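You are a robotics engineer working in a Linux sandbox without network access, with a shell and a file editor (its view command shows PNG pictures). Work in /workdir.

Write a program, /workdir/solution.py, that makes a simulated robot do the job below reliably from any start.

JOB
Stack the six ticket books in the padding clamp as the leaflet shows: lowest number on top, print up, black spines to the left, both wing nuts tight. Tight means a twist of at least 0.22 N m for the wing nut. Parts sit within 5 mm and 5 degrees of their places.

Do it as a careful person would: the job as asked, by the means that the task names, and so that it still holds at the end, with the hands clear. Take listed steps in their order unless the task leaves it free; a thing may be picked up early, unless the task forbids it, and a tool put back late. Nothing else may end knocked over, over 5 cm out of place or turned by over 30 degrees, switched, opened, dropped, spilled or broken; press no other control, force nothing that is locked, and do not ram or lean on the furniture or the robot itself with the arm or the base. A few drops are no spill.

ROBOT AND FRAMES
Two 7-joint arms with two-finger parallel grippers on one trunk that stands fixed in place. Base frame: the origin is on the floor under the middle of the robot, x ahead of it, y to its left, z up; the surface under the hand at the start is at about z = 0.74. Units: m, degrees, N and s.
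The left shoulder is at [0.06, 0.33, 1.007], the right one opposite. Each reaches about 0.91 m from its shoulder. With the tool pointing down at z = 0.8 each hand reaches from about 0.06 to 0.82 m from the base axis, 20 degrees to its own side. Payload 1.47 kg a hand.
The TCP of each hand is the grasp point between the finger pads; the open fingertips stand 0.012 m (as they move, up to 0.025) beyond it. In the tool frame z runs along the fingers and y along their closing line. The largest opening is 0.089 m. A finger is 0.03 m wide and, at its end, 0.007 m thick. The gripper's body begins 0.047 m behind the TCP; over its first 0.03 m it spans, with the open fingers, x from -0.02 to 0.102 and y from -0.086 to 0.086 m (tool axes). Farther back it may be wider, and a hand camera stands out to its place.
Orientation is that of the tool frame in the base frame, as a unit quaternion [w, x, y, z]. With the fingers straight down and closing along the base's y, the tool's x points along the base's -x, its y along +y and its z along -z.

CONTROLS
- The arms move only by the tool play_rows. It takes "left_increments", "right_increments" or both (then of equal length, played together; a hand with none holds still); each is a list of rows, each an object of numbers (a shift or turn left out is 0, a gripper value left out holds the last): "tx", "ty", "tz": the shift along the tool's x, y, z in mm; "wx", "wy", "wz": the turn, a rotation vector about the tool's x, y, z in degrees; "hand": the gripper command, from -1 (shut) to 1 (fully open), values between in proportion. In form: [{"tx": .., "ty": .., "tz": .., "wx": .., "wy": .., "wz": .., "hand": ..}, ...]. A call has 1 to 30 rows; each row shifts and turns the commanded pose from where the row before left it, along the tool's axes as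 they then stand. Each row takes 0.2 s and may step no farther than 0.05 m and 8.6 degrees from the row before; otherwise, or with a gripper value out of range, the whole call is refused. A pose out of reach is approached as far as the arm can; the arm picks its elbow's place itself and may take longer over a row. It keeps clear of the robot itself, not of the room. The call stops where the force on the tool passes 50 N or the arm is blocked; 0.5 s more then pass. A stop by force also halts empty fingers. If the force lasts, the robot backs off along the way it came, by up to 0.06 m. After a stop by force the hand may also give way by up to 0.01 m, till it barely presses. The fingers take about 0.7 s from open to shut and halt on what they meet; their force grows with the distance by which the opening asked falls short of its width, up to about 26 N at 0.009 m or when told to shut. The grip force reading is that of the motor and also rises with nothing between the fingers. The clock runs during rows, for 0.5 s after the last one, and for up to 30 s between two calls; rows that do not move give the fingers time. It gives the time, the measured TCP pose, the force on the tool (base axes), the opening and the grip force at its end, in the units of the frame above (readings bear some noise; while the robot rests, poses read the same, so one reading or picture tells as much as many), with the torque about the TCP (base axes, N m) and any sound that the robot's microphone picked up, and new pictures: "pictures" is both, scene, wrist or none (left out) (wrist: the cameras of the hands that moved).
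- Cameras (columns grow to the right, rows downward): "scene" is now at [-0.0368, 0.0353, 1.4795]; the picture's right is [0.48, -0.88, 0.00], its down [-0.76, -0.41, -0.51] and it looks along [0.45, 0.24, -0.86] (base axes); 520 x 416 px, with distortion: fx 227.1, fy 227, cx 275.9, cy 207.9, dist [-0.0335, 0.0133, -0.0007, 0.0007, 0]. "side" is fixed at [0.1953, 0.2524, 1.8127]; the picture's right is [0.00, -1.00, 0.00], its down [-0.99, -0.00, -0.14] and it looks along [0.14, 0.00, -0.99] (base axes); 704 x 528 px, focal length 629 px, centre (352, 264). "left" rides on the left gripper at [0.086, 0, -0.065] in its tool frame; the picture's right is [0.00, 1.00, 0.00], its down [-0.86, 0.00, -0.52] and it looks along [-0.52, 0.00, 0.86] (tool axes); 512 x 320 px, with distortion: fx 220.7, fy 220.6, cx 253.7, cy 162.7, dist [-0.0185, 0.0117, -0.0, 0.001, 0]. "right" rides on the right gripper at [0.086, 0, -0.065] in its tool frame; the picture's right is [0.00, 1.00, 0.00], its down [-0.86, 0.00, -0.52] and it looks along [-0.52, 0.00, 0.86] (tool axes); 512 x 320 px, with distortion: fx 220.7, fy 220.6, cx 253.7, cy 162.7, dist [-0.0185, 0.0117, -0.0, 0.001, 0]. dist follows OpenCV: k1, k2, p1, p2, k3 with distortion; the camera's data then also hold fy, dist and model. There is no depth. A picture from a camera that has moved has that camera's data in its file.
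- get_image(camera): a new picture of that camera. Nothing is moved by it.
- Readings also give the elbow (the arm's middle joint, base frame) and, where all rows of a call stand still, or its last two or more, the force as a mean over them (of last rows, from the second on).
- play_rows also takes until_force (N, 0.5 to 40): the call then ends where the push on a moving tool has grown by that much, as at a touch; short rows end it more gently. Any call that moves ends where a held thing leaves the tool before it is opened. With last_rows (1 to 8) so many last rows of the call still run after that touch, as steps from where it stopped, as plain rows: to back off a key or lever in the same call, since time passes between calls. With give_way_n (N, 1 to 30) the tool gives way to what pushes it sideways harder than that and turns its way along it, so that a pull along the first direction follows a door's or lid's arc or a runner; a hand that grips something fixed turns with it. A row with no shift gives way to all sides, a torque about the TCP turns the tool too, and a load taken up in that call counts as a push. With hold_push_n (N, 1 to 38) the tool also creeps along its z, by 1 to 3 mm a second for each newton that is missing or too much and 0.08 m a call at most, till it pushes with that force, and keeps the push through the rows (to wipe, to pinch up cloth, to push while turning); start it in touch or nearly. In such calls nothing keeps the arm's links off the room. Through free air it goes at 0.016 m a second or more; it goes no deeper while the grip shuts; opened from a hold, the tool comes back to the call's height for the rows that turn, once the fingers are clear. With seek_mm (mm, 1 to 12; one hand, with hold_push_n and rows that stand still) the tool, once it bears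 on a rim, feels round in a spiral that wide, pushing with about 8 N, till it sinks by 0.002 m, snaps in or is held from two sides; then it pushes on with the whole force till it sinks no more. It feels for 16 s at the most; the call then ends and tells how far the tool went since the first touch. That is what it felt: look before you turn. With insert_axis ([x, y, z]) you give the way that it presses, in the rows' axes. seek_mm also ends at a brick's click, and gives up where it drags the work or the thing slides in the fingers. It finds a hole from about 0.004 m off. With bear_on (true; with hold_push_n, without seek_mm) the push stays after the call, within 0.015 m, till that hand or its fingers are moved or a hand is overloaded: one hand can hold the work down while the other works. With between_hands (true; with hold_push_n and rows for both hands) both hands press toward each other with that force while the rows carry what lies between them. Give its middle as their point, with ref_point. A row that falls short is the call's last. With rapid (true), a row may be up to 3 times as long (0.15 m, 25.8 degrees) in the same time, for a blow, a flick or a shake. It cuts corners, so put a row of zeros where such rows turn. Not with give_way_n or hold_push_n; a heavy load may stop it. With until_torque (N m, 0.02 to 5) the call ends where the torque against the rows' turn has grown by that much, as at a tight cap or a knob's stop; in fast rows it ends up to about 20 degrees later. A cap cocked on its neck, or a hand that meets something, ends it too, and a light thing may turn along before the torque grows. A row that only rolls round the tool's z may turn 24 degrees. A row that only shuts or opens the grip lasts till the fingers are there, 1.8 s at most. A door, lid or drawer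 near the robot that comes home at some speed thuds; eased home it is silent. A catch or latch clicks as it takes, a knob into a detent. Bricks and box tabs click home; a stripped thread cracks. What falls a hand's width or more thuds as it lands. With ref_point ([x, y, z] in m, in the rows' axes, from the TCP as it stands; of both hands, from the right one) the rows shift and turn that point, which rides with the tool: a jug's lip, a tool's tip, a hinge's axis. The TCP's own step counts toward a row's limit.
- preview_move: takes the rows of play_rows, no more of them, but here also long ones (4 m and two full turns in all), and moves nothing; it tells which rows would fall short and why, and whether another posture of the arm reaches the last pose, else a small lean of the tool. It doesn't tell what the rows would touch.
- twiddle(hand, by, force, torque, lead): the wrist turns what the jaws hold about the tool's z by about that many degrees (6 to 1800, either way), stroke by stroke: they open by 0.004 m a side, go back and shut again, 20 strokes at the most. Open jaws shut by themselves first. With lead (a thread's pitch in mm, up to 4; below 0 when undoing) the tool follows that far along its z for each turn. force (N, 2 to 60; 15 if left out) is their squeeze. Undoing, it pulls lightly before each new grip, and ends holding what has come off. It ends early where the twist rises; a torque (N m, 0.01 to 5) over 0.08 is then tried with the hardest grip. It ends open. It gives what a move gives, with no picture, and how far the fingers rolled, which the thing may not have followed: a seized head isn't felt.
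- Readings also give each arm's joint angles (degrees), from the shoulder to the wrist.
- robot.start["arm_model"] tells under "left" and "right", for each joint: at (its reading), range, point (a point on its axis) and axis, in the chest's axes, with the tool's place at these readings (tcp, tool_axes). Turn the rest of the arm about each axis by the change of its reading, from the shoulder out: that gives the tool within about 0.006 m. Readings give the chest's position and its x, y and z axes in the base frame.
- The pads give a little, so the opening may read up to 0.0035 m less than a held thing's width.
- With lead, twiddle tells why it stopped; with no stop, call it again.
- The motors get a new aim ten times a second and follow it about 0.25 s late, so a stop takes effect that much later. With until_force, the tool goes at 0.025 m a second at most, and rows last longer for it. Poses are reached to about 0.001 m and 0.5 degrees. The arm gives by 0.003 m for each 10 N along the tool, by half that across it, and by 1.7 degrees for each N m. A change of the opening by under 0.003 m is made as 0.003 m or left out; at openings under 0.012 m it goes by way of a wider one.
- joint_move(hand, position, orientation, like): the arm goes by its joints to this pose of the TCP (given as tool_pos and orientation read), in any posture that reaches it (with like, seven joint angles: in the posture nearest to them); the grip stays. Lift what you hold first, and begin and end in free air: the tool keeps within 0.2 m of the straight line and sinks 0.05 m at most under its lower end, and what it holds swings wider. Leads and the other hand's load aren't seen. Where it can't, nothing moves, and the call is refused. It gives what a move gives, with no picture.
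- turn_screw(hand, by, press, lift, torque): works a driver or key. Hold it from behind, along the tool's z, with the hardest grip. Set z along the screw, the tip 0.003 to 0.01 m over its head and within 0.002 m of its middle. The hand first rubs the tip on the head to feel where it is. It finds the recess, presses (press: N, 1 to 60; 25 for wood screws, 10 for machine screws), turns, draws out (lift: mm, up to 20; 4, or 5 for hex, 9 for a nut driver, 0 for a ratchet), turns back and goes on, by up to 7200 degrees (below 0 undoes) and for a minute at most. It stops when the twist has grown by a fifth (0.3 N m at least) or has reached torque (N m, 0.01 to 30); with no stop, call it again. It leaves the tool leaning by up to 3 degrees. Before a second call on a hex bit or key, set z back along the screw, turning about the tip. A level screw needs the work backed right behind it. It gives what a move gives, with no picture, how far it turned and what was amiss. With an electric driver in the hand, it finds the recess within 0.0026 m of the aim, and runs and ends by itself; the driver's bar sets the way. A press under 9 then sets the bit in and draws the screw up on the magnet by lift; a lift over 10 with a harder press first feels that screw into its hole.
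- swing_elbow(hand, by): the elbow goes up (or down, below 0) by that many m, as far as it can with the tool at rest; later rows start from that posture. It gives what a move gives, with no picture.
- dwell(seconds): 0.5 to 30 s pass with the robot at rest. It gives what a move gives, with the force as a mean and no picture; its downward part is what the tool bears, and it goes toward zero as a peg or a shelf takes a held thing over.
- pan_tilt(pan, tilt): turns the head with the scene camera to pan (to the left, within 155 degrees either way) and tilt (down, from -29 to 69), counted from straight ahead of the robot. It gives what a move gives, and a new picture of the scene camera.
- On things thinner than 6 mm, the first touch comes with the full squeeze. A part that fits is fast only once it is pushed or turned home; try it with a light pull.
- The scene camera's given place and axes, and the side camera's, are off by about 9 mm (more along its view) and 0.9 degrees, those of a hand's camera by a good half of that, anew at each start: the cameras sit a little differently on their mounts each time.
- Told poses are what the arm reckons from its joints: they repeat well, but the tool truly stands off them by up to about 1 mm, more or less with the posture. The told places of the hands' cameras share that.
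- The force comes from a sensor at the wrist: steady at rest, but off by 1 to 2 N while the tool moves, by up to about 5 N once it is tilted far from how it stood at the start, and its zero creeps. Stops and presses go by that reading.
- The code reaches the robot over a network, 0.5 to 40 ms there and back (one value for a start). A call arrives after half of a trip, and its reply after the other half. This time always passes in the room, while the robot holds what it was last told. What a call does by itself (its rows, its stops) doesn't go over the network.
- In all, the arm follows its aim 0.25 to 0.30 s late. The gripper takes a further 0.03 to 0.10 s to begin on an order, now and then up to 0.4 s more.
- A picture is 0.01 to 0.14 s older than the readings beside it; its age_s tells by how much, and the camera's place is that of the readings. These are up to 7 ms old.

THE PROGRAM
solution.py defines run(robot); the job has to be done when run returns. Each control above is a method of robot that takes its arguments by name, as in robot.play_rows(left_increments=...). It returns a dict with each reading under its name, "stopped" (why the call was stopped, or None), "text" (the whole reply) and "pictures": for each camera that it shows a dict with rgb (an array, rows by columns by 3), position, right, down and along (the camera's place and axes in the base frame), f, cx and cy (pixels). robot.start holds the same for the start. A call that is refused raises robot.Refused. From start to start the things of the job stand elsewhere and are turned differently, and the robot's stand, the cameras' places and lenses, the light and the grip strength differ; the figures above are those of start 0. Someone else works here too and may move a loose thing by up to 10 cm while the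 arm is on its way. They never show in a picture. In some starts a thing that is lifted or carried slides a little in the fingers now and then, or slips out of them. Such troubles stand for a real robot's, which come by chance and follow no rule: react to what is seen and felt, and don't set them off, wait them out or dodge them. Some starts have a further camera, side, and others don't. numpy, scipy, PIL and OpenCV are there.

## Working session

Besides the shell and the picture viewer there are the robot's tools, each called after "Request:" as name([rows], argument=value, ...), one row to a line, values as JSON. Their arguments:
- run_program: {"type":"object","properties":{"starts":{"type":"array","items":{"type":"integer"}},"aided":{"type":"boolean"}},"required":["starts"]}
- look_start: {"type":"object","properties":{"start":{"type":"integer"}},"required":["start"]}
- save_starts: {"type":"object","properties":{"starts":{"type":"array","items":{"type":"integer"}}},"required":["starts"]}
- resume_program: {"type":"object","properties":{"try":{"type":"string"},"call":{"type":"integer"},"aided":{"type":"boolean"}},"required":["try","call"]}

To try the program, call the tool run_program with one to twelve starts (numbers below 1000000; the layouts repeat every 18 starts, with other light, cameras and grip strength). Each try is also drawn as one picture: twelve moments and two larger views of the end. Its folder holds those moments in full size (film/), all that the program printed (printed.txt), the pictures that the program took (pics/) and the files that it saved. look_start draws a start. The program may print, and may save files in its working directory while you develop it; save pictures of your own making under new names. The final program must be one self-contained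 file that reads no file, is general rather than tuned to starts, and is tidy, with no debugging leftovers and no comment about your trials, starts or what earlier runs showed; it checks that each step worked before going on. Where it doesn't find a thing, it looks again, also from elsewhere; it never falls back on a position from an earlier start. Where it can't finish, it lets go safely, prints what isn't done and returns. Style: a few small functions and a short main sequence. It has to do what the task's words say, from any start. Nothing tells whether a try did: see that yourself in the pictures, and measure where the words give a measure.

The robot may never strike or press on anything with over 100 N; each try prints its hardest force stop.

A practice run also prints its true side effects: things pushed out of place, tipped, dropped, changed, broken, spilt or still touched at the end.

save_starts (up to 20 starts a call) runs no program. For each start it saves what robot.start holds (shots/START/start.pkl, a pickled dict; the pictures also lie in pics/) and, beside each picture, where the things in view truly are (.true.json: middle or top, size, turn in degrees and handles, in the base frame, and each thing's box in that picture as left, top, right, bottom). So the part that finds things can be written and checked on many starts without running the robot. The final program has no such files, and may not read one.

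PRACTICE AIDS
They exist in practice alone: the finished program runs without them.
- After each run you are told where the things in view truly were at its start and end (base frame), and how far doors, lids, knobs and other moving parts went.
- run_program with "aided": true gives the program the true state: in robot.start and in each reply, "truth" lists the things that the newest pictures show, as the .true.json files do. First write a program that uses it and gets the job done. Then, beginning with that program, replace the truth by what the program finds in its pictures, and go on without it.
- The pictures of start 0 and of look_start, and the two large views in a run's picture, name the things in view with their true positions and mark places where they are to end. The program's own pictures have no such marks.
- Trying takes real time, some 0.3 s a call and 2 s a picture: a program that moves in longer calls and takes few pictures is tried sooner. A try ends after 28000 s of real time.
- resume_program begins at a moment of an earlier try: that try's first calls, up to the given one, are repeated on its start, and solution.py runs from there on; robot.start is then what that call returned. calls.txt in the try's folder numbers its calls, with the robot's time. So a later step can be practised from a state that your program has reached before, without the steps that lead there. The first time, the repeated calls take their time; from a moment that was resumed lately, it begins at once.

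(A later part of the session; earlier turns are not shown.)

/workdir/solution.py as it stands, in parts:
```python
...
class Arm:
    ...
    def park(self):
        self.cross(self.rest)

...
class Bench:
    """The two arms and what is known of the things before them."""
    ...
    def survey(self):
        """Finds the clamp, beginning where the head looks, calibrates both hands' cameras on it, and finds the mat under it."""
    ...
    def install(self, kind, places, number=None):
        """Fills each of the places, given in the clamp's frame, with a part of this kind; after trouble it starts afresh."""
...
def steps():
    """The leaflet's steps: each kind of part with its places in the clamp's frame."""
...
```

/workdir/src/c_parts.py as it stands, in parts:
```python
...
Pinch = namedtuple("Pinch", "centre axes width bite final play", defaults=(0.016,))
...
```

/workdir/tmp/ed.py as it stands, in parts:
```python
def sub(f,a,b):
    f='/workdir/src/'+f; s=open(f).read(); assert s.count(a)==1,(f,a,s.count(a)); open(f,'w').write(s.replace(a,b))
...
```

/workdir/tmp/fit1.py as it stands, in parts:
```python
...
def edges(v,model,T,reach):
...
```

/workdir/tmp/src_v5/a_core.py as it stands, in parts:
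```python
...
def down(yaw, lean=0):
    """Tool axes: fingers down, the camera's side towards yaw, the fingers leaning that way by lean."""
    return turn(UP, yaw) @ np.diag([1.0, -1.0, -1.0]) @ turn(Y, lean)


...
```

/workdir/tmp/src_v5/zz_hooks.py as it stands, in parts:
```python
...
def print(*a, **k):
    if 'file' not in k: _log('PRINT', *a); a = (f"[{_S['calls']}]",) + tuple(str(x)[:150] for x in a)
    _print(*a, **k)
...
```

```bash
cd /workdir && cat src/a_core.py src/c_parts.py
```

```text
"""Stacks six ticket books in the padding clamp and tightens its wing nuts.

Poses are 4 x 4 matrices in the robot's base frame, in m. A part's own frame has its origin in the middle
of its underside, x across it and y along it (a book's spine is at +y).
"""
import copy
from collections import namedtuple
from contextlib import suppress

import cv2
import numpy as np
from numpy.linalg import inv, norm
from PIL import Image, ImageDraw, ImageFont
from scipy.spatial.transform import Rotation


class Trouble(Exception):
    """A step didn't work."""


# ---------------------------------------------------------------- geometry

X, Y, UP = np.eye(3)


def turn(axis, degrees):
    return Rotation.from_rotvec(np.multiply(axis, degrees), degrees=True).as_matrix()


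def rotvec(R):
    return Rotation.from_matrix(R).as_rotvec(degrees=True)


def wrap(degrees, period=360):
    return (degrees + period / 2) % period - period / 2


def heading(v):
    return np.degrees(np.arctan2(v[1], v[0]))


def unit(v):
    return v / (norm(v, axis=-1, keepdims=True) + 1e-12)


def angle(a, b):
    return np.degrees(np.arccos(np.clip(a @ b, -1, 1)))


def swing(a, b, share=1.0):
    """That share of the shortest rotation that takes the unit vector a to b."""
    return turn(unit(np.cross(a, b)), share * angle(a, b))


def pose(p=(0, 0, 0), R=np.eye(3)):
    T = np.eye(4)
    T[:3, :3], T[:3, 3] = R, p
    return T


def shifted(T, v):
    return pose(T[:3, 3] + v, T[:3, :3])


def nudged(T, change):
    """T after a shift and a turn (in radians) along its own axes."""
    return T @ pose(change[:3], cv2.Rodrigues(change[3:])[0])


def apply(T, points):
    return np.asarray(points) @ T[:3, :3].T + T[:3, 3]


def distance(A, B):
    return norm(A[:3, 3] - B[:3, 3])


def down(yaw, lean=0):
    """Tool axes: fingers down, the camera's side towards yaw, the fingers leaning that way by lean."""
    return turn(UP, yaw) @ np.diag([1.0, -1.0, -1.0]) @ turn(Y, lean)


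def yaw_and_lean(T):
    lean = swing(-UP, T[:3, 2])
    return heading(lean.T @ T[:3, 0]), rotvec(lean)


def box_points(low, high, gap):
    axes = [np.linspace(a, b, int((b - a) / gap) + 2) for a, b in zip(low, high)]
    return np.stack(np.meshgrid(*axes), -1).reshape(-1, 3)


def block(T, size, margin=0.0, gap=1.0):
    """Points that fill a box standing on T."""
    return apply(T, box_points(np.multiply(size, [-0.5, -0.5, 0]) - margin, np.multiply(size, [0.5, 0.5, 1]) + margin, gap))


def outside(points, T, size):
    """How far each point is from a box standing on T; below zero inside it."""
    return (np.abs(apply(inv(T), points) - size[2] / 2 * UP) - np.divide(size, 2)).max(-1)


def column(T, size):
    """The box made endless up and down."""
    return T @ pose(-UP), np.add(size, 2 * UP)


def clearance(points, boxes):
    return min(outside(points, T, size).min() for T, size in boxes)


# ---------------------------------------------------------------- the arms

OPEN, REACH, WRIST, TRAVEL_HEIGHT, ELBOW_HEIGHT = 0.089, 0.7, 160, 0.985, 1.16
CAMERA = pose([0.086, 0, -0.065], turn(UP, 90) @ turn(X, -31.15))


def fingertip(opening):
    """How far the fingertips stand beyond the TCP; the fingers swing on links."""
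    return np.sqrt(0.055 ** 2 - (opening / 2 - 0.009) ** 2) - 0.0308


def finger(opening):
    """Points that fill the finger on the tool's +y side."""
    tip, face = fingertip(opening), opening / 2
    return np.r_[box_points([-0.015, face, tip - 0.006], [0.015, face + 0.008, tip], 0.008),
                 box_points([-0.015, face, tip - 0.04], [0.015, face + 0.015, tip - 0.007], 0.012)]


def hand(opening):
    """Points that fill the fingers, their links, the gripper's body, the camera and the wrist."""
    side = np.r_[finger(opening), box_points([-0.015, 0, -0.09], [0.015, opening / 2 + 0.04, -0.035], 0.02)]
    return np.r_[side, side * [1, -1, 1], box_points([0.075, -0.013, -0.095], [0.11, 0.013, -0.058], 0.015),
                 box_points([-0.058, -0.045, -0.3], [0.045, 0.045, -0.078], 0.035)]


def vantage(target, yaw, lean, away):
    """The tool pose from which the camera sees target a little above the picture's middle."""
    camera = pose(R=down(yaw, lean)) @ CAMERA
    return pose(target - apply(camera, [0, -0.1 * away, away]), down(yaw, lean))


class Arm:
    """One arm. It keeps track of the commanded pose, since rows count from there."""

    def __init__(self, robot, side):
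        self.robot, self.side, self.reading = robot, side, robot.start
        self.shoulder = np.add(robot.start["chest position"], robot.start["arm_model"][side]["point"][0])
        self.outward = np.sign(self.shoulder[1])
        self.mount, self.rest = CAMERA, pose(self.shoulder + [0.22, 0.19 * self.outward, 0.04], down(0))
        self.held, self.source = None, None  # a held part's pose in the tool's frame, and where it was taken from
        self.reset_aim()

    def reset_aim(self):
        """Aims at the measured pose; the last joint tells on which full turn the tool's yaw is."""
        self.aim = self.pose
        about = self.bearing(self.aim) + self.outward * self.get("joint angles")[6]
        self.yaw = about + wrap(yaw_and_lean(self.aim)[0] - about)

    def get(self, name):
        return self.reading[f"{self.side}_{name}"]

    @property
    def pose(self):
        return pose(self.get("tool_pos"), Rotation.from_quat(self.get("orientation"), scalar_first=True).as_matrix())

    @property
    def opening(self):
        return self.get("width")

    def stretch(self, T):
        """The way from the shoulder to the wrist, with the tool at T."""
        return apply(T, -0.25 * UP) - self.shoulder

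    def forearm(self, T):
        """Points along the middle of the forearm, with the tool at T and the elbow rather low."""
        way = self.stretch(T)
        return self.shoulder + np.linspace(way, way * [0.4, 0.4, 0] + 0.1 * UP, 8)

    def bearing(self, T):
        return heading(self.stretch(T))

    def twist(self, T):
        return wrap(yaw_and_lean(T)[0] - self.bearing(T))

    def effort(self, T):
        """Near zero for an easy pose; it grows steeply towards the limits of the reach and of the wrist."""
        way = self.stretch(T)
        far, near, twist = norm(way) / REACH, 0.18 / norm(way[:2]), self.twist(T) / WRIST
        return (far ** 16 + far ** 80) / 2 + near ** 6 + twist ** 16

    def aloft(self, T):
        """T raised till the hand and its load clear everything, and drawn in to where the arm reaches."""
        hang = 0 if self.held is None else max(0, norm(self.held[:3, 3]) - 0.045)
        T = shifted(T, max(0, TRAVEL_HEIGHT + hang - T[2, 3]) * UP)
        way = self.stretch(T)
        excess = max(0, norm(way[:2]) - np.sqrt(max(REACH ** 2 - way[2] ** 2, 0.1)))
        return shifted(T, -excess * unit(way * [1, 1, 0]))

    def rows_to(self, T, step, pace=8.4):
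        start, yaw0, lean0 = self.aim[:3, 3], self.yaw, yaw_and_lean(self.aim)[1]
        yaw, lean = self.bearing(T) + self.twist(T), yaw_and_lean(T)[1]
        count = int(max(distance(T, self.aim) / step, (abs(yaw - yaw0) + norm(lean - lean0)) / pace)) + 1
        rows = []
        for s in np.arange(1, count + 1) / count:
            self.yaw = yaw0 + s * (yaw - yaw0)
            after = pose(start + s * (T[:3, 3] - start), turn(lean0 + s * (lean - lean0), 1) @ down(self.yaw))
            change = inv(self.aim) @ after
            values = np.r_[change[:3, 3] * 1000, rotvec(change[:3, :3])]
            rows.append(dict(zip(("tx", "ty", "tz", "wx", "wy", "wz"), values.tolist())))
            self.aim = after
        return rows

    def can_reach(self, T):
        twin = copy.copy(self)
        rows = [row for via in (self.aloft(self.aim), self.aloft(T), T) for row in twin.rows_to(via, 0.2, 30)]
        return not any("fall short" in key for key in self.robot.preview_move(**{f"{self.side}_increments": rows}))

    def play(self, rows, batch=30, **options):
        """Plays the rows; False if they were stopped or the hand didn't get there. Aloft, it keeps the elbow up."""
        for first in range(0, len(rows), batch):
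            self.reading = self.robot.play_rows(**{f"{self.side}_increments": rows[first:first + batch]}, **options)
            if self.reading["stopped"]:
                break
            if self.get("elbow")[2] < ELBOW_HEIGHT and self.pose[2, 3] > TRAVEL_HEIGHT - 0.01:
                self.reading = self.robot.swing_elbow(hand=self.side, by=0.2)
        error = inv(self.aim) @ self.pose
        shift, twist = error[:3, 3], np.radians(rotvec(error[:3, :3]))
        arrived = not self.reading["stopped"] and norm(shift) < 0.004 and norm(twist) < 0.05
        self.aim = nudged(self.aim, 0.5 * np.r_[shift, twist]) if arrived else self.pose
        self.yaw += wrap(yaw_and_lean(self.aim)[0] - self.yaw)
        return arrived

    def move(self, *poses, step=0.045, opening=None, **options):
        """Goes through the poses; False if it didn't get to the last."""
        rows = [row for T in poses for row in self.rows_to(T, step)]
        if opening is not None:
            rows[0]["hand"] = 2 * opening / OPEN - 1
        return self.play(rows + [{}], **options)

    def feel(self, T, force=3, step=0.002):
        """Goes slowly to T or till the hand meets something. Gives the way that is left."""
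        way = unit(T[:3, 3] - self.aim[:3, 3])
        self.move(T, step=max(step, distance(T, self.aim) / 28), until_force=force)
        return (T[:3, 3] - self.pose[:3, 3]) @ way

    def seek(self, reach):
        """Presses the held part down lightly and feels round till it sinks in."""
        self.play([{}] * 3, hold_push_n=4, seek_mm=reach, insert_axis=(-self.aim[2, :3]).tolist())

    def unwind(self):
        """Goes by its joints to a plain posture, high over its resting place."""
        self.move(shifted(self.aloft(self.aim), 0.07 * UP))
        with suppress(self.robot.Refused):
            self.reading = self.robot.joint_move(hand=self.side, position=(self.rest[:3, 3] + 0.05 * UP).tolist(),
                                                 orientation=[0, 1, 0, 0], like=[0, -45, 0, 140, 0, 80, 0])
            self.reset_aim()

    def cross(self, T, opening=None):
        """Goes up, across and down to T. An empty arm that has run a joint to its end unwinds and tries again."""
        for _ in range(2):
            arrived = self.move(self.aloft(self.aim), self.aloft(T), T, opening=opening, batch=10)
            if arrived or self.reading["stopped"] or self.held is not None or np.abs(self.get("joint angles")[::2]).max() < 170:
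                return
            self.unwind()

    def travel(self, T, opening=None):
        self.cross(T, opening)
        if self.reading["stopped"]:
            raise Trouble(f"the {self.side} arm was stopped: {self.reading['stopped']}")

    def park(self):
        self.cross(self.rest)

    def roll(self, degrees, pace=23, **options):
        """Turns the tool clockwise about its own axis; False if that was stopped."""
        count, halfway = int(abs(degrees) / pace) + 1, self.yaw - degrees / 2
        self.aim = self.aim @ pose(R=turn(UP, degrees))
        done = self.play([{"wz": degrees / count}] * count + [{}], **options)
        self.yaw = halfway + wrap(self.yaw - halfway)
        return done

    def grip(self, opening):
        self.play([{"hand": 2 * opening / OPEN - 1}])

    def release(self, opening):
        self.grip(opening)
        self.held = None

    def look(self):
        return View(self.robot.get_image(camera=self.side)["pictures"][self.side], self)


TINTS = {  # each colour in glare and in shade, as relative_colours gives it
    "mat": [(0, -0.015, 0.04), (0, 0.03, -0.08)], "black": [(0.03, -0.03, -0.17), (0, -0.05, -0.45)],
    "wood": [(0.16, 0.1, -0.02), (0.24, 0.25, -0.12)], "tan": [(0.05, 0.14, 0.13), (0.16, 0.26, 0.09)],
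    "base": [(-0.1, 0.03, 0.07), (-0.32, 0.23, -0.03)], "red": [(0.5, 0.02, -0.03), (0.95, 0.1, -0.18)],
    "orange": [(0.15, 0.31, 0.09), (0.32, 0.55, 0.05)], "blue": [(-0.11, -0.15, 0.15), (-0.2, -0.23, 0.09)],
    "green": [(-0.12, 0.11, 0.14), (-0.2, 0.24, 0.11)], "pink": [(0.11, -0.13, 0.12), (0.29, -0.13, 0.08)],
    "yellow": [(0, 0.13, 0.15), (0.08, 0.75, 0.11)], "white": [(0.02, 0, 0.14), (0, -0.1, 0.16)]}
NUMBERS = {"0001": "white", "0101": "yellow", "0201": "pink", "0301": "green", "0401": "blue", "0501": "orange"}
PAPERS = ["tan", *NUMBERS.values()]
TABLE, MAT_TOP = 0.74, 0.752
PLATE, STACK_TOP, SEAT, ROD_TOP = 0.022, 0.142, 0.162, 0.173  # heights in the clamp's frame
ROD_Y, PEG, SPINE, PITCH = 0.108, 0.013, 0.013, 0.00125
SOCKET = np.array([0.028, 0.0725])
ANGLE_BAR = np.array([[1.5, 1.5], [-20, 1.5], [-20, -1.5], [-1.5, -1.5], [-1.5, -20], [1.5, -20]]) / 1000
WING = np.array([[8.5, 3.5], [17.5, 9], [20, 16.3], [18, 20.7], [13.2, 21.2], [7.7, 12.5]]) / 1000

# A way to hold a part: the point midway between the fingers, the tool's axes, the part's width there, how far the
# fingertips go beyond that point, whether the part can be put in its place when held so, and the open fingers' play.
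Pinch = namedtuple("Pinch", "centre axes width bite final play", defaults=(0.016,))
Pinch.opening = property(lambda pinch: min(pinch.width + pinch.play, 0.06))
# turns: the turns about its upright axis with which a part fits its place equally well.
Kind = namedtuple("Kind", "name colours size edges pinches turns", defaults=((), (0,)))


def slab(name, colours, size, marks=(), offset=0.0, turns=(0, 180)):
    """A flat part, held across at offset from its middle towards the hand's camera, or else further out."""
    width, length, height = size
    pinches = [Pinch((0, side * along, height / 2), down(side * 90), width, height / 2 - 0.002, along == offset)
               for side in (1, -1) for along in (offset, 0.035, -0.035)]
    edges = [prism(rectangle(width, length), 0, height)] + [mark(polygon, height) for polygon in marks]
    return Kind(name, colours, size, np.concatenate(edges), pinches, turns)


MAT = slab("mat", ["mat"], (0.31, 0.78, MAT_TOP - TABLE))
HOLDER = slab("guides' holder", ["wood"], (0.048, 0.14, 0.018))
HOLES = [[pose([0, y, 0.005], turn(UP, yaw)) for yaw in range(0, 360, 90)] for y in (0.035, -0.035)]  # a guide's poses in it
BASE = slab("clamp", ["base"], (0.104, 0.256, PLATE), [rectangle(0.01, 0.01) + SOCKET * [1, side] for side in (1, -1)])
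CLAMP_EDGES = np.concatenate([BASE.edges] + [mark(circle(0.007) + [0, y], ROD_TOP) for y in (ROD_Y, -ROD_Y)])
BOARD = slab("pressing board", PAPERS, (0.052, 0.14, 0.012), offset=-0.009)
BOOK = slab("ticket book", PAPERS, (0.052, 0.14, 0.016), [rectangle(0.052, SPINE) + [0, 0.0635]], -0.009, (0,))
BAR = slab("top bar", ["red"], (0.028, 0.248, 0.012), [circle(0.01) + [0, y] for y in (ROD_Y, -ROD_Y)], 0.03)
# A guide that lies is pinched by one leg, across one leg, across both, or by its peg: place, side, width and bite.
LYING = [((x, y, z), *how) for z in (0.03, 0.05, 0.07) for x, y, *how in (
    (-0.014, 0, 0, 0.003, 0.005), (0, -0.014, 90, 0.003, 0.005), (0, -0.00925, 180, 0.0215, 0.006),
    (-0.00925, 0, 270, 0.0215, 0.006), (-0.0125, -0.0125, 225, 0.0304, 0.003))]
LYING += [((0, 0, -0.004), side, 0.0127 - 0.00008 * abs(side - 225), 0.004) for side in range(180, 271, 15)]
LYING += [((0, 0, 0.018), 225, 0.0127, 0.003)]
GUIDE = Kind("corner guide", None, (0.04, 0.04, 0.125),
             np.concatenate([prism(ANGLE_BAR, PEG, 0.125, 0.006), mark(ANGLE_BAR, 0.125, UP, 0.002),
                             prism(rectangle(0.009, 0.009), 0, PEG)]),
             [Pinch((-0.00925, -0.00925, 0.111), down(yaw), 0.0215, 0.012, True) for yaw in (0, 90)]
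             + [Pinch(centre, down(side + 90 - lean, lean), width, bite, False, 0.01)
                for centre, side, width, bite in LYING for lean in (90, -90) if lean < 0 or centre[2] < 0.04])
COLLAR = Kind("collar", None, (0.024, 0.024, 0.008), ring(0.024, 0.009, 0.008),
              [Pinch((0, 0, 0.004), down(yaw), 0.024, 0.005, True) for yaw in range(0, 360, 15)], range(0, 360, 60))
NUT = Kind("wing nut", None, (0.04, 0.04, 0.021),
           np.concatenate([ring(0.018, 0.008, 0.012)] + [
               placed(pose(R=turn(UP, yaw) @ turn(X, 90)), prism(WING, -0.00175, 0.00175, 0.002)) for yaw in (0, 180)]),
           [Pinch((0, 0, 0.006), down(yaw), 0.018, 0.004, True) for yaw in (0, 180)]
           + [Pinch((0, 0, 0.016), down(yaw), 0.04, 0.012, False) for yaw in (90, -90)]
           + [Pinch((0, side * 0.0065, 0.006), turn(X, -90 * side) @ down(yaw), 0.012, 0.003, False)
              for side in (1, -1) for yaw in (0, 180)], range(0, 360, 60))
```

```bash
cd /workdir && cat src/e_plan.py && cat build.py
```

```text
# ---------------------------------------------------------------- choosing a grasp

LEANS = range(-30, 61, 15)
Item = namedtuple("Item", "kind T views")
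# held: the part's pose in the tool's frame. goal: its pose in the clamp's frame, or None to set it down for a new grip.
Plan = namedtuple("Plan", "cost arm item pinch held goal")


def lies(item):
    return item.kind is GUIDE and item.T[2, 2] < 0.7


def crowding(tool, opening, boxes):
    """Near zero if the hand has room between the boxes; it grows steeply as it comes to touch one."""
    return np.exp(min(1 - clearance(apply(tool, hand(opening)), boxes) / 0.0015, 12))


def clear_of_mat(tool, pinch, mat):
    """The tool drawn back along its axis till the fingers clear the mat and the table."""
    side = np.r_[finger(pinch.width), finger(pinch.opening)]
    points = apply(tool, np.r_[side, side * [1, -1, 1]])
    over_mat = (abs(apply(inv(mat), points)[:, :2]) < np.divide(MAT.size[:2], 2) + 0.002).all(1)
    return tool @ pose(max(0, (np.where(over_mat, MAT_TOP, TABLE) + 0.0003 - points[:, 2]).max()) / tool[2, 2] * UP)


def overlap(points, pinch):
    """How far each point, given in the tool's frame, lies within the outline of the pads."""
    return np.minimum(fingertip(pinch.width) - points[:, 2], 0.015 - abs(points[:, 0]))


def grasps(kind, T, mat):
    """The pinches that the hand can lean to for the part at T, with the tool's pose and how far the pads overlap."""
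    for pinch in kind.pinches:
        square = T @ pose(pinch.centre, pinch.axes)
        frames = [square]
        if kind in (COLLAR, NUT) and abs(square[2, 1]) < 0.5:
            frames += [pose(square[:3, 3], down(heading(square[:3, 1]) + 90, lean)) @ pose(slide * X)
                       for lean in LEANS[:5] for slide in (0, 0.007, -0.007, 0.011, -0.011)]
        for frame in frames:
            if frame[2, 2] < -0.85 and abs(frame[2, 1]) < 0.48:
                tool = clear_of_mat(frame @ pose((pinch.bite - fingertip(pinch.width)) * UP), pinch, mat)
                touches = apply(inv(tool) @ square, np.outer([0.5, -0.5], pinch.width * Y))
                points = apply(inv(tool) @ T, kind.edges[:, 0])
                if (abs(points[overlap(points, pinch) > 0, 1]) < pinch.width / 2 + 0.003).all():
                    final = pinch.final and angle(frame[:3, 2], square[:3, 2]) < 3
                    yield pinch._replace(final=final), tool, overlap(touches, pinch).min()


def landing(kind, pinch, held):
    """How badly a held part lands at the best lean of the tool, and that lean. Tilted by over 45 degrees, it topples."""
    def badness(up):
        drop = (apply(held, kind.edges[:, 0]) @ up).min() - (finger(pinch.width) @ up).min()
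        tilt = angle(held[:3, 2], up)
        return tilt / 30 + 2 * (tilt > 45) + max(0, drop) / 0.02

    return min((badness(down(0, lean)[2]) + abs(lean) / 1000, lean) for lean in LEANS) if kind in (COLLAR, NUT) else (0, 0)
"""python build.py final | dev [resume RUN INDEX] [extra FILE]"""
import sys,glob,pickle,base64
src=''.join(open(f).read() for f in sorted(glob.glob('/workdir/src/[a-z]_*.py')))
a=sys.argv[1:]
def loadall(f):
    out=[]; f=open(f,'rb')
    while True:
        try: out.append(pickle.load(f))
        except EOFError: return out
if a[0]=='dev':
    src+=open('/workdir/src/zz_hooks.py').read()
    if 'resume' in a:
        k=a.index('resume'); run,index=a[k+1],int(a[k+2]); S=loadall(f'/workdir/runs/{run}/states.pks'); st=S[int(a[k+3]) if len(a)>k+3 and a[k+3].isdigit() else index]
        src+=f"_RESUME={base64.b64encode(pickle.dumps((st,index)))!r}\n"; print('resume',st['name'],'at call',st['S']['calls'],'t',st['S']['t'])
    if 'extra' in a: src+=f"_EXTRA={open(a[a.index('extra')+1]).read()!r}\n"
open('/workdir/solution.py','w').write(src); compile(src,'s','exec'); print(len(src.split('\n')),'lines')
```

```bash
cd /workdir/tmp && cat > e1.py <<'EOF'
from ed import *
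sub('c_parts.py', '''    """A flat part, held across at offset from its middle towards the hand's camera, or else further out."""
''', '''    """A flat part, held across at offset from its middle towards the hand's camera, else further out or by its upper edges."""
''')
sub('c_parts.py', '''               for side in (1, -1) for along in (offset, 0.035, -0.035)]
''', '''               for side in (1, -1) for along in (offset, 0.035, -0.035)]
    pinches += [Pinch((0, along, height - 0.003), down(yaw), width, 0.003, False, 0.005) for yaw in (90, -90) for along in (0, 0.02, -0.02)]
''')
EOF
cat ed.py; python e1.py; cd ..; grep -n "upper edges" -A8 src/c_parts.py; sed -n 150,175p runs/039_start103/calls.txt | cut -c1-160; cat runs/039_start103/printed.txt | head -20; echo; cat runs/039_start100/printed.txt; sed -n 85,110p runs/039_start100/calls.txt | cut -c1-160
```

```text
def sub(f,a,b):
    f='/workdir/src/'+f; s=open(f).read(); assert s.count(a)==1,(f,a,s.count(a)); open(f,'w').write(s.replace(a,b))
def cut(f,a,b,new):
    f='/workdir/src/'+f; s=open(f).read(); assert s.count(a)==1,(f,a,s.count(a)); i=s.index(a); j=s.index(b,i+len(a)) if b else len(s); open(f,'w').write(s[:i]+new+s[j:])
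28:    """A flat part, held across at offset from its middle towards the hand's camera, else further out or by its upper edges."""
29-    width, length, height = size
30-    pinches = [Pinch((0, side * along, height / 2), down(side * 90), width, height / 2 - 0.002, along == offset)
31-               for side in (1, -1) for along in (offset, 0.035, -0.035)]
32-    pinches += [Pinch((0, along, height - 0.003), down(yaw), width, 0.003, False, 0.005) for yaw in (90, -90) for along in (0, 0.02, -0.02)]
33-    edges = [prism(rectangle(width, length), 0, height)] + [mark(polygon, height) for polygon in marks]
34-    return Kind(name, colours, size, np.concatenate(edges), pinches, turns)
35-
36-
150 251.9 s play_rows
151 251.9 s get_image
152 256.9 s play_rows
153 258.4 s swing_elbow
154 260.1 s play_rows
155 260.2 s get_image
156 260.3 s preview_move
157 260.4 s preview_move
158 262.9 s play_rows
159 265.4 s play_rows
160 266.9 s play_rows
161 267.0 s get_image
162 269.8 s play_rows
163 269.8 s get_image
164 270.9 s play_rows
165 274.2 s play_rows
166 275.1 s play_rows
167 276.9 s play_rows
168 279.6 s play_rows
169 281.7 s play_rows
170 283.0 s swing_elbow
171 283.0 s get_image
172 288.1 s play_rows
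173 289.9 s play_rows
174 289.9 s get_image
175 290.1 s preview_move
Trouble with the ticket book: something is in the fingers' way.
Trouble with the ticket book: something is in the fingers' way.
Trouble with the ticket book: something is in the fingers' way.
Trouble with the ticket book: something is in the fingers' way.
Trouble with the ticket book: something is in the fingers' way.
Trouble with the ticket book: something is in the fingers' way.
Trouble with the ticket book: something is in the fingers' way.
Trouble with the ticket book: something is in the fingers' way.
Stopped: the ticket book could not be put in its place. Not done: ticket book, ticket book, ticket book, ticket book, ticket book, ticket book, pressing board, top bar, collar, wing nut, tightening the nuts.

Trouble with the corner guide: it doesn't sit in its place.
Trouble with the corner guide: the hand can't get at it.
Trouble with the corner guide: the hand can't get at it.
Trouble with the corner guide: the hand can't get at it.
Trouble with the corner guide: the hand can't get at it.
Trouble with the corner guide: the hand can't get at it.
Trouble with the corner guide: the hand can't get at it.
Trouble with the corner guide: the hand can't get at it.
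Stopped: the corner guide could not be put in its place. Not done: corner guide, pressing board, ticket book, ticket book, ticket book, ticket book, ticket book, ticket book, pressing board, top bar, collar, wing nut, tightening the nuts.
85 140.8 s get_image
86 143.8 s play_rows
87 145.4 s play_rows
88 145.4 s get_image
89 146.6 s play_rows
90 150.3 s play_rows
91 151.7 s play_rows
92 154.2 s play_rows
93 156.4 s play_rows
94 156.4 s get_image
95 158.0 s play_rows
96 161.5 s play_rows
97 180.1 s play_rows
98 181.0 s play_rows
99 182.4 s play_rows
100 184.1 s play_rows
101 184.1 s get_image
102 185.6 s play_rows
103 185.6 s get_image
104 186.4 s play_rows
105 187.6 s play_rows
106 189.5 s play_rows
107 189.5 s get_image
108 194.7 s play_rows
109 194.7 s get_image
110 197.4 s play_rows
```

```bash
cd /workdir && cat src/b_vision.py
```

```text
# ---------------------------------------------------------------- pictures

CELL = 0.003
GRID = np.stack(np.meshgrid(np.arange(0.1, 0.9, CELL), np.arange(-0.7, 0.9, CELL), [0.0], indexing="ij"), -1)[:, :, 0]


def sample(image, pixels, method=cv2.INTER_CUBIC):
    return cv2.remap(image, pixels.astype(np.float32), None, method)


def blur(image, sigma):
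    return cv2.GaussianBlur(image, (0, 0), sigma)


def relative_colours(image):
    """Two colour ratios and the brightness, as logarithms, less the mat's: that takes out the light and the cast."""
    red, green, blue = np.moveaxis(np.log(image + 10), -1, 0)
    colours, mat = np.stack([red - green, green - blue, 0.3 * green], -1), np.array([0.03, 0.13, 1.49])
    for radius in (0.14, 0.1, 0.06):
        near = norm(colours - mat, axis=-1) < radius
        mat = np.median(colours[near], axis=0) if near.any() else mat
    return (colours - mat).astype(np.float32)


def colour_gap(colours, glare, shade):
    """How far the colours are from the line between glare and shade."""
    offset, line = colours - glare, shade - glare
    return norm(offset - np.clip(offset @ line / (line @ line), 0, 1)[..., None] * line, axis=-1)


class View:
    """A hand camera's picture, placed by the tool's pose and the camera's measured mount."""

    def __init__(self, picture, arm):
        self.image = blur(picture["rgb"].astype(np.float32), 0.7)
        self.focal, self.centre = np.array([picture["f"], picture["fy"]]), np.array([picture["cx"], picture["cy"]])
        self.distortion = picture["dist"]
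        axes = np.c_[picture["right"], picture["down"], picture["along"]] @ CAMERA[:3, :3].T
        self.tool = pose(arm.get("tool_pos"), Rotation.from_matrix(axes).as_matrix())
        self.camera = self.tool @ arm.mount
        self.colours = relative_colours(self.image)
        self.gaps = {name: colour_gap(self.colours, *np.float32(tint)) for name, tint in TINTS.items()}
        self.least_gap = np.minimum(np.min(list(self.gaps.values()), axis=0), 0.12)
        self.free = np.pad(np.ones(np.subtract(self.image.shape[:2], 8), np.uint8), 4)
        self.free = self.without(apply(self.tool, (finger(arm.opening) + link) * [1, side, 1])
                                 for side in (1, -1) for link in ([0, 0, 0], [0, 0.012, -0.025])).free

    def pixels(self, local):
        """Where points, given in the camera's frame, show in the picture."""
        k1, k2, p1, p2, _ = self.distortion
        xy = local[..., :2] / np.maximum(local[..., 2:], 1e-3)
        r2 = np.minimum((xy ** 2).sum(-1, keepdims=True), 4)
        gain = 1 + k1 * r2 + k2 * r2 ** 2 + 2 * (xy @ [p2, p1])[..., None]
        return (xy * gain + r2 * [p2, p1]) * self.focal + self.centre

    def project(self, points):
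        return self.pixels(apply(inv(self.camera), points))

    def without(self, bodies):
        """This view, less the parts that the bodies cover; each is given by its corners."""
        view = copy.copy(self)
        view.free = self.free.copy()
        for points in bodies:
            cv2.fillConvexPoly(view.free, cv2.convexHull(self.project(points).clip(-3000, 3000).astype(np.int32)), 0)
        return view

    def at(self, image, points):
        """The values of an image the size of this picture at rows of points; zero where they are hidden."""
        return sample(image * self.free, self.project(points), cv2.INTER_LINEAR)

    def painted(self, colours):
        """The image of where, of all known colours, one of these is the nearest."""
        return (np.min([self.gaps[colour] for colour in colours], axis=0) <= self.least_gap).astype(np.float32)

    def brass(self):
        """The image of where there is brass."""
        warmth, yellowness = self.colours[..., 0], self.colours[..., 1]
        return ((yellowness - warmth > 0.15) & (warmth > 0.03) & (yellowness > 0.25)).astype(np.float32)

    def steel(self):
        """The image of where there is bare steel."""
        gap = colour_gap(self.colours, *np.float32([(-0.01, -0.1, 0.15), (0.055, 0.025, 0.01)]))
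        return (gap < np.minimum(self.gaps["mat"], 0.045)).astype(np.float32)

    def contrast(self):
        """The image of the edges' strength, from 0 to 1; long straight edges count for little."""
        slope = norm(np.dstack([cv2.Sobel(self.image, -1, 1, 0), cv2.Sobel(self.image, -1, 0, 1)]), axis=-1)
        moments = cv2.cornerEigenValsAndVecs(np.ascontiguousarray(self.image[..., 1]), 17, 3)
        return np.clip(slope / 48 - 0.17, 0, 1) * np.minimum(5 * moments[..., 1] / (moments[..., 0] + 1e-6), 1)

    def find_edges(self, edges, local, reach):
        """The edges that show with the model at local, where the picture has them, their normals and weights."""
        points = apply(local, edges[:, 0])
        facing = np.einsum("nkj,nj->nk", edges[:, 2:] @ local[:3, :3].T, points) < 0
        pixels = self.pixels(points)
        shown = facing.all(1) & (sample(self.free, pixels[None], cv2.INTER_NEAREST)[0] > 0)
        if not shown.any():
            return np.zeros((0, 3)), np.zeros((0, 2)), np.zeros((0, 2)), np.zeros(0)
        edges, pixels = edges[shown], pixels[shown]
        normals = unit(self.pixels(apply(local, edges[:, 0] + 1e-4 * edges[:, 1])) - pixels)[:, ::-1] * [1, -1]
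        steps = np.arange(-reach - 1, reach + 1.1, 0.5)
        profile = sample(self.image, pixels[:, None] + steps[:, None] * normals[:, None])
        slope = norm(profile[:, 2:] - profile[:, :-2], axis=2)
        before, here, after, steps = slope[:, :-2], slope[:, 1:-1], slope[:, 2:], steps[2:-2]
        peaks = here * (here > before) * (here >= after)
        best = np.arange(len(peaks)), np.argmax(np.sqrt(peaks) * np.exp(-(steps / reach) ** 2), 1)
        offset = steps[best[1]] + 0.25 * ((before - after) / np.minimum(before + after - 2 * here, -1e-6))[best]
        return edges[:, 0], pixels + offset[:, None] * normals, normals, np.minimum(peaks[best] / 10, 1) ** 2


def align(views, edges, locate, spread, reaches):
    """Fits the values that locate turns into the model's pose in each camera. Gives them and the share that fits."""
    def misses(values):
        return np.concatenate([((view.pixels(apply(local, points)) - pixels) * normals).sum(1)
                               for view, local, (points, pixels, normals, _) in zip(views, locate(values), found)])

    values = np.zeros(len(spread))
    for reach in reaches:
        found = [view.find_edges(edges, local, reach) for view, local in zip(views, locate(values))]
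        weights, miss = np.concatenate([f[3] for f in found]), misses(values)
        slopes = np.stack([misses(values + 1e-3 * change) - miss for change in np.diag(spread)], 1) * 1e3
        step = np.zeros(len(spread))
        for _ in range(4):
            weighted = slopes.T * weights / (1 + ((miss + slopes @ step) / (reach / 4)) ** 2)
            step = -np.linalg.solve(weighted @ slopes + np.eye(len(spread)), weighted @ miss + values / spread)
        values = values + step * spread
    return values, (weights * np.exp(-misses(values) ** 2)).sum() / max(len(weights), 30)


def fit(views, edges, T, spread, reaches=(8, 5, 3, 2, 2)):
    """The pose near T at which the edges match the views, and the share of them that do."""
    cameras = [inv(view.camera) for view in views]
    values, score = align(views, edges, lambda v: [c @ nudged(T, v) for c in cameras], np.array(spread), reaches)
    return nudged(T, values), score


def best_fit(views, edges, starts, spread, reaches=(8, 5, 3, 2, 2)):
    return max((fit(views, edges, T, spread, reaches) for T in starts), key=lambda found: found[1])


def peaks_of(plan, least):
    """Where on the grid the plan peaks at that value or more, the highest first."""
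    peaks = np.argwhere((plan == cv2.dilate(plan, np.ones((15, 15)))) & (plan >= least))
    return sorted(map(tuple, peaks), key=lambda cell: -plan[cell])


def rectangles(plan, size, count):
    """Poses on the grid of rectangles that the plan fills, with little of it around; the best first."""
    steps = CELL * np.arange(-int(size[1] / 2 / CELL) - 8, int(size[1] / 2 / CELL) + 9)
    offsets = np.stack(np.meshgrid(steps, steps, [0.0], indexing="ij"), -1)[:, :, 0]
    yaws, scores = range(-90, 90, 5), []
    for yaw in yaws:
        beyond = (np.abs(offsets @ turn(UP, yaw))[..., :2] - np.divide(size[:2], 2)).max(-1)
        inner, border = beyond < 0, (beyond > 0.003) & (beyond < 0.012)
        scores.append(cv2.filter2D(plan, -1, inner / inner.sum() - border / border.sum(), borderType=cv2.BORDER_CONSTANT))
    best = np.argmax(scores, axis=0)
    return [pose(GRID[cell], turn(UP, yaws[best[cell]])) for cell in peaks_of(blur(np.max(scores, axis=0), 1), 0.2)[:count]]


# ---------------------------------------------------------------- the parts

def rectangle(x, y):
    return np.array([[x, y], [-x, y], [-x, -y], [x, -y]]) / 2


def circle(diameter):
    angles = np.radians(np.arange(0, 360, 15))
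    return np.c_[np.cos(angles), np.sin(angles)] * diameter / 2 * 1.008


def edge(a, b, faces, gap):
    """Samples of the edge from a to b: place, direction and two normals that must face the camera."""
    count = max(1, round(norm(b - a) / gap))
    return [[a + (b - a) * (k + 0.5) / count, unit(b - a), *faces] for k in range(count)]


def sides(polygon, z):
    corners = np.c_[polygon, np.full(len(polygon), z)]
    return zip(corners, np.roll(corners, -1, axis=0))


def mark(polygon, z, facing=UP, gap=0.003):
    """The edges of a hole or a print in a flat face."""
    return np.array([s for a, b in sides(polygon, z) for s in edge(a, b, (facing, facing), gap)])


def prism(polygon, low, high, gap=0.003):
    """The edges of an upright prism over an anticlockwise polygon."""
    samples = [*mark(polygon, high, UP, gap), *mark(polygon, low, -UP, gap)]
    normals = [unit(np.cross(b - a, UP)) for a, b in sides(polygon, low)]
    for (a, b), normal, before in zip(sides(polygon, low), normals, np.roll(normals, 1, axis=0)):
        rise = (high - low) * UP
        samples += edge(a, b, (UP, normal), gap) + edge(a + rise, b + rise, (-UP, normal), gap)
        samples += edge(a, a + rise, (normal, -before), gap) + edge(a, a + rise, (-normal, before), gap)
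    return np.array(samples)


def ring(diameter, bore, height):
    return np.r_[prism(circle(diameter), 0, height), mark(circle(bore), height), mark(circle(bore), 0, -UP)]


def placed(T, edges):
    return np.concatenate([apply(T, edges[:, :1]), edges[:, 1:] @ T[:3, :3].T], axis=1)
```

```bash
cd /workdir && cat src/d_find.py; cat tmp/fin.py
```

```text
# ---------------------------------------------------------------- finding the parts

FLAT = (0.005, 0.005, 1e-5, 1e-5, 1e-5, 0.05)  # how far a fit may stray along and about a part's axes
LOOSE = (0.008, 0.008, 0.004, 0.1, 0.1, 0.1)
AROUND = np.array([0 * X, X, -X, Y, -Y])
RANDOM = np.random.default_rng(0)


def middle(kind, T):
    return apply(T, kind.size[2] / 2 * UP)


def face(kind, T):
    """A row of points all over the top of a flat part at T."""
    width, length, height = kind.size
    return apply(T, box_points([-0.42 * width, -0.48 * length, height], [0.42 * width, 0.48 * length, height], length / 45))[None]


def likeness(view, kind, T):
    """How much the top of a flat part at T looks like its kind: by its colour, and by its print or the lack of it."""
    top = face(kind, T)
    top = top[view.at(np.float32(1), top) > 0.99][None]
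    if top.shape[1] < 150:
        return 0
    share, brightness = view.at(view.painted(kind.colours), top).mean(), view.at(view.colours[..., 2], top)[0]
    if kind is not BOOK:
        return share ** 2 * np.exp(-(kind is BOARD) * (brightness.std() / 0.04) ** 2)
    x, y, _ = apply(inv(T), top[0]).T
    ink = (y > kind.size[1] / 2 - SPINE) + 0.6 * ((abs(x - 0.011) < 0.0075) & (abs(y + 0.023) < 0.04))
    return 1.6 * np.sqrt(share) * max(0, unit(ink.mean() - ink) @ unit(brightness - brightness.mean())) ** 2


def outlines(view, kind, height, region=True):
    """Rough poses at that height, within a region of the grid, of patches with a flat part's colour and size."""
    plan = view.at(view.painted(kind.colours), GRID + (height + kind.size[2]) * UP) * region
    return [shifted(T, height * UP) for T in rectangles(plan, kind.size, 2 + 2 * len(kind.colours))]


def find_slabs(view, kind, height, region=True, least=0.3):
    """The poses of the flat parts of a kind that lie at that height, the best match first."""
    found = []
    for rough in outlines(view, kind, height, region):
        fits = [fit([view], kind.edges, rough @ pose(R=turn(UP, yaw)) @ pose([x, y, 0]), FLAT, (6, 4, 3, 2, 2))
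                for yaw in ((0, 180) if kind is BOOK else (0,))
                for x, y in ((0, 0), (0, 0.007), (0, 0.013), (0.005, 0), (-0.005, 0))]
        found.append(max(((score * likeness(view, kind, T), T) for T, score in fits), key=lambda pair: pair[0]))
    return [T for score, T in sorted(found, key=lambda pair: -pair[0]) if score > least]


def propped(kind, T):
    """The pose of a flat part as it lies at T, and with each of its edges in turn resting on something."""
    width, length, _ = kind.size
    hinges = [(side * width / 2 * X, side * tilt * Y) for side in (1, -1) for tilt in (12, 24)]
    hinges += [(side * length / 2 * Y, -side * 7 * X) for side in (1, -1)]
    return [T] + [T @ pose(point, turn(tilt, 1)) @ pose(-point) for point, tilt in hinges]


def read_number(view, T):
    """The number on the stub of the book at T, or None if it can't be read."""
    def match(number):
        sheet = Image.new("L", (240, 90))
        ImageDraw.Draw(sheet).text((5, 5), number, 255, ImageFont.load_default(60), stroke_width=2)
        lettering = blur(np.pad(np.float32(sheet.crop(sheet.getbbox()).resize((70, 23))), 2), 1)
        return cv2.matchTemplate(ink, lettering, cv2.TM_CCOEFF_NORMED).max()

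    stub = np.stack(np.meshgrid(np.arange(-0.024, 0.024, 0.0005), np.arange(0.052, 0.032, -0.0005), BOOK.size[2]), -1)
    ink = -sample(view.image[..., 1], view.project(apply(T, stub[:, :, 0])))
    number = max(NUMBERS, key=match)
    return number if match(number) > 0.5 else None


def find_standing(views, poses):
    """The pose of a guide that stands about at one of these, upright or leaning, and how well it fits."""
    axes = [0 * X] + [turn(UP, yaw) @ X for yaw in range(0, 360, 45)]
    starts = [T @ pose(R=turn(axis, 6)) for T in poses for axis in axes]
    return best_fit(views, GUIDE.edges, starts, (0.002, 0.002, 0.001, 0.04, 0.04, 0.15), (5, 3, 2, 2, 2))


def find_lying(views, rough):
    """The pose of a guide that lies along the y axis of rough, and how well it fits."""
    def best(starts, reaches):
        fits = [fit(views, edges, T, (0.005, 0.005, 0.008, 0.06, 0.06, 0.3), reaches) for T in starts]
        return max(((T, score * np.sqrt(steeliness(T))) for T, score in fits), key=lambda found: found[1])

    def steeliness(T):
        return np.mean([view.at(cue, apply(T, body)[None]) for view, cue in zip(views, cues)])

    centre, cues = pose([-0.005, -0.005, GUIDE.size[2] / 2]), [view.steel() for view in views]
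    edges, body = placed(inv(centre), GUIDE.edges), box_points([-0.003, -0.003, -0.045], [0.003, 0.003, 0.058], 0.003)
    rolls = [pose(R=turn(X, way) @ turn(UP, roll)) for way in (0, 180) for roll in range(0, 360, 30)]
    starts = [rough @ pose(rise * UP, turn(X, 90)) @ roll for rise in (-0.008, 0.004, 0.016) for roll in rolls]
    T, _ = best(starts, (12, 8, 5, 3, 2, 2))
    T, _ = best([T @ pose(slide * UP) @ roll for slide in (0, 0.012, -0.012) for roll in rolls], (6, 4, 3, 2, 2))
    changes = RANDOM.normal(0, [0.002, 0.002, 0.006, 0.02, 0.02, 0.3], (30, 6))
    T, score = best([T] + [nudged(T, change) for change in changes], (4, 3, 2, 2, 2))
    return T @ inv(centre), score


def signs(view, kind):
    """A plan of where a nut seems to lie, by its brass, or a collar, as a spot on mat or wood unlike all round it."""
    def around(image, cells):
        return blur(view.at(image, points), cells)

    points = GRID + MAT_TOP * UP
    if kind is NUT:
        return around(view.brass(), 3)
    plan = sample(np.log(view.image + 10), view.project(points), cv2.INTER_LINEAR)
    ring_cells = np.round(9 * turn(UP * np.arange(48)[:, None], 7.5)[:, 0, :2]).astype(int)
    unlike = np.min([norm(plan - np.roll(plan, cell, (0, 1)), axis=-1) for cell in ring_cells], axis=0)
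    ground = around(view.painted(["mat", "wood"]), 7) / (around(np.float32(1), 7) + 0.01)
    return 5 * blur(unlike * (view.at(np.float32(1), points) > 0.99), 2) * ground * (around(view.brass(), 3) < 0.1)


def find_attitude(views, kind, near, count=300):
    """The pose of a collar or a nut, however it lies, from close views, and how well it fits."""
    def cover(R, p):
        points = outline @ R.transpose(0, 2, 1) + p[:, None]
        return sum(sample(cue, view.project(points), cv2.INTER_LINEAR).mean(1) for view, cue in zip(views, cues))

    def refined(starts, reach):
        return best_fit(views, edges, starts, [0.003] * 3 + [0.3] * 3, (reach, 3, 2, 2, 2))

    centre = pose(kind.size[2] / 2 * UP)
    edges = placed(inv(centre), kind.edges)
    outline = RANDOM.permutation(np.unique(edges[:, 0].round(4), axis=0))[:90]
    cues = [blur(view.brass(), 1) if kind is NUT else blur(view.contrast(), 1.5) for view in views]
    R = Rotation.from_euler("ZYZ", RANDOM.uniform(0, 2 * np.pi, (count, 3))).as_matrix()
    p = RANDOM.normal(near, [0.009, 0.009, 0.004], (count, 3))
    for size in np.geomspace(1, 0.15, 60):
        new_R, new_p = R @ turn(RANDOM.normal(0, 23, (count, 3)), size), RANDOM.normal(p, 0.003 * size)
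        better = cover(new_R, new_p) > cover(R, p)
        R[better], p[better] = new_R[better], new_p[better]
    T, _ = refined(map(pose, p, R), 5)
    T, score = refined([T] + [nudged(T, change) for change in RANDOM.normal(0, [0.001] * 3 + [0.3] * 3, (100, 6))], 2)
    T = T @ pose(R=turn(X, 180 * (kind is COLLAR and T[2, 2] < 0))) @ inv(centre)
    points = apply(T, kind.edges[:, 0])
    brassy = np.mean([view.at(view.brass(), points[None]) for view in views]) > 0.3
    return T, score * (brassy == (kind is NUT) and points[:, 2].min() > TABLE - 0.004)


def settled(T, kind):
    """T put level, if it is nearly so."""
    if angle(T[:3, 2], UP) > (1.5 if kind is GUIDE else 5):
        return T
    return pose(middle(kind, T), swing(T[:3, 2], UP) @ T[:3, :3]) @ pose(-kind.size[2] / 2 * UP)


def fit_level(view, kind, T):
    """The pose of a part that may have slid and turned on the table since it was at T, and how well it fits."""
    centre = pose(middle(kind, T))
    moved, score = fit([view], placed(inv(centre) @ T, kind.edges), centre, FLAT, (4, 3, 2, 2))
    return moved @ inv(centre) @ T, score


def calibrate(views, start):
    """The camera's mount and the clamp's pose that best explain these views of the clamp, and how well.

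    Each view may be a little off, and blur may make the clamp look a little narrower or shorter.
    """
    def locate(values):
        mount, clamp = nudged(CAMERA, values[:6]), nudged(start, values[6:12]) @ np.diag([*(1 + values[12:14]), 1, 1])
        return [inv(view.tool @ mount) @ shifted(clamp, error) for view, error in zip(views, values[14:].reshape(-1, 3))]

    spread = np.r_[0.004, 0.004, 0.007, [0.01] * 3, np.multiply(FLAT, 2), 0.005, 0.003, [0.0003] * 3 * len(views)]
    values, score = align(views, CLAMP_EDGES, locate, spread, (14, 10, 7, 5, 3, 2, 2))
    return nudged(CAMERA, values[:6]), nudged(start, values[6:12]), score


def find_clamp(view, starts, barred):
    """The clamp's pose near one of the starts and how well it fits: by what shows of its base and, if it is on, of the bar."""
    def shown(T):
        rays = np.linspace(edges[:, 0], apply(inv(T), view.camera[:3, 3]), 60)[2:]
        return edges[np.min([outside(rays, *box).min(0) for box in boxes], axis=0) > 0]

    edges, boxes = CLAMP_EDGES, [(pose(PLATE * UP), (0.062, 0.15, STACK_TOP - PLATE))]
    if barred:
        edges = np.r_[edges, prism(rectangle(*BAR.size[:2]), STACK_TOP, STACK_TOP + BAR.size[2])]
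        boxes.append((pose(STACK_TOP * UP), np.add(BAR.size, [0.004, 0.004, 0])))
    return max((fit([view], shown(T), T, FLAT, (6, 4, 3, 2, 2)) for T in starts), key=lambda found: found[1])


def find_in_hand(view, kind, expected):
    """The pose of a held part in the tool's frame. It may have slid or tipped between the pads; the less, the likelier."""
    slides = [pose([x, 0, z], turn(Y, tip)) for x, z, tip in
              ((0, 0, 0), (0.008, 0, 0), (-0.008, 0, 0), (0, 0.006, 0), (0, 0, 10), (0, 0, -10))]
    edges, spread = placed(expected, kind.edges), (0.005, 0.0003, kind.size[1] / 70, 0.004, 0.1, 0.004)
    fits = [fit([view], edges, view.tool @ slide, spread, reaches) for slide in slides for reaches in ((4, 3, 2, 2), (12, 8, 5, 3, 2, 2))]
    return max(((inv(view.tool) @ T @ expected, score) for T, score in fits),
               key=lambda found: found[1] - min(20 * distance(found[0], expected), 0.12))
from dev import *
from dev import _p
import json,os
class Fin:
    """pictures of a run of the final build"""
    def __init__(s,name):
        s.dir=sorted(glob.glob(f'/workdir/runs/{name}'))[-1]
        s.F=[f[:-5] for f in sorted(glob.glob(s.dir+'/pics/*.json'),key=lambda f:int(os.path.basename(f).split('_')[0])) if f.endswith(('left.json','right.json')) and not os.path.basename(f).startswith('000')]
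        s.mount=dict(left=CAMERA,right=CAMERA)
    def side(s,i): return s.F[i].split('_')[-1]
    def __getitem__(s,i):
        p=json.load(open(s.F[i]+'.json')); p['rgb']=cv2.imread(s.F[i]+'.png')[:,:,::-1].copy()
        R=np.c_[p['right'],p['down'],p['along']]@CAMERA[:3,:3].T; tcp=np.array(p['position'])-R@CAMERA[:3,3]
        return mkview(dict(pic=p,tcp=tcp,width=OPEN),s.mount[s.side(i)])
    def calib(s):
        s.clamp=find_slabs(s[0],BASE,MAT_TOP)[0]
        for k in (1,5):
            views=[s[i] for i in range(k,k+4)]
            m,c,sc=max((calibrate(views,shifted(s.clamp,sh)) for sh in 0.008*np.array([0*X,X,-X,Y,-Y])),key=lambda f:f[2])
            s.mount[s.side(k)]=m; s.clamp=c; print(' calib',s.side(k),(m-CAMERA)[:3,3]*1e3,_p(c),round(sc,2))
        return s
```

```bash
cd /workdir && python build.py final && cat >> solution.py <<'EOF'


def resumed(robot):
    r = robot.dwell(seconds=0.5)
    pic = robot.get_image(camera="scene")["pictures"]
    robot.start = dict(r, pictures=pic, arm_model={"left": {"point": [[0.06, 0.33, 0]]}, "right": {"point": [[0.06, -0.33, 0]]}})
    return Bench(robot)


_choose = Bench.choose
def choose(self, items, places, whim):
    plan = _choose(self, items, places, whim)
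    print("plan", plan.item.kind.name, round(plan.cost, 2), plan.arm.side, plan.pinch.centre, plan.pinch.play, plan.goal is not None, plan.item.T[:3, 3].round(3))
    return plan
Bench.choose = choose


def run(robot):
    bench = resumed(robot)
    bench.survey()
    print(bench.clamp[:3, 3])
    for step in list(steps())[2:4]:
        bench.install(*step)
    bench.active.park()
EOF
cp solution.py tmp/exp103.py
```

```text
1260 lines
```

Request:
resume_program(try="039_start103", call=170)

```text
start 103: the program crashed; ended at 325 s after 26 calls; force stops 0; side effects: none; picture: runs/041_start103/film.png
truly, at the start (base frame, m): corner guide middle [0.573, 0.097, 0.819], turned -90.0 degrees; corner guide middle [0.573, 0.027, 0.819], turned -90.0 degrees; orange ticket book middle [0.344, 0.53, 0.76], turned -90.0 degrees; blue ticket book middle [0.474, 0.075, 0.76], turned -9.0 degrees; green ticket book middle [0.501, 0.53, 0.76], turned -90.0 degrees; pink ticket book middle [0.422, 0.53, 0.76], turned -90.0 degrees; yellow ticket book middle [0.344, 0.05, 0.76], turned -90.0 degrees; white ticket book middle [0.58, 0.53, 0.76], turned -90.0 degrees; pressing board middle [0.579, -0.088, 0.758], turned 165.0 degrees; pressing board middle [0.52, 0.29, 0.758], turned -90.0 degrees; top bar middle [0.581, 0.29, 0.758], turned -90.0 degrees; steel collar middle [0.615, 0.635, 0.756], turned -136.0 degrees; steel collar middle [0.329, -0.072, 0.756], turned 83.0 degrees; wing nut middle [0.414, 0.658, 0.763], turned -154.0 degrees; wing nut middle [0.423, -0.079, 0.763], turned 77.0 degrees; padding clamp base middle [0.417, 0.29, 0.839], turned -90.0 degrees
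truly, at the end (base frame, m): corner guide middle [0.438, 0.225, 0.823], turned -90.0 degrees; corner guide middle [0.438, 0.355, 0.823], turned 1.0 degrees; orange ticket book middle [0.355, 0.496, 0.76], turned -90.0 degrees; blue ticket book middle [0.474, 0.075, 0.76], turned -9.0 degrees; green ticket book middle [0.501, 0.53, 0.76], turned -90.0 degrees; pink ticket book middle [0.423, 0.53, 0.76], turned -89.0 degrees; yellow ticket book middle [0.344, 0.05, 0.76], turned -90.0 degrees; white ticket book middle [0.58, 0.53, 0.76], turned -90.0 degrees; pressing board middle [0.416, 0.29, 0.78], turned -89.0 degrees; pressing board middle [0.52, 0.29, 0.758], turned -90.0 degrees; top bar middle [0.581, 0.29, 0.758], turned -90.0 degrees; steel collar middle [0.615, 0.635, 0.756], turned -136.0 degrees; steel collar middle [0.329, -0.072, 0.756], turned 83.0 degrees; wing nut middle [0.414, 0.658, 0.763], turned -154.0 degrees; wing nut middle [0.423, -0.079, 0.763], turned 77.0 degrees; padding clamp base middle [0.417, 0.29, 0.839], turned -90.0 degrees
Traceback (most recent call last):
  File "solution.py", line 1279, in run
    bench.survey()
    ~~~~~~~~~~~~^^
  File "solution.py", line 896, in survey
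    raise Trouble("the clamp is not to be seen")
<run_path>.Trouble: the clamp is not to be seen
```

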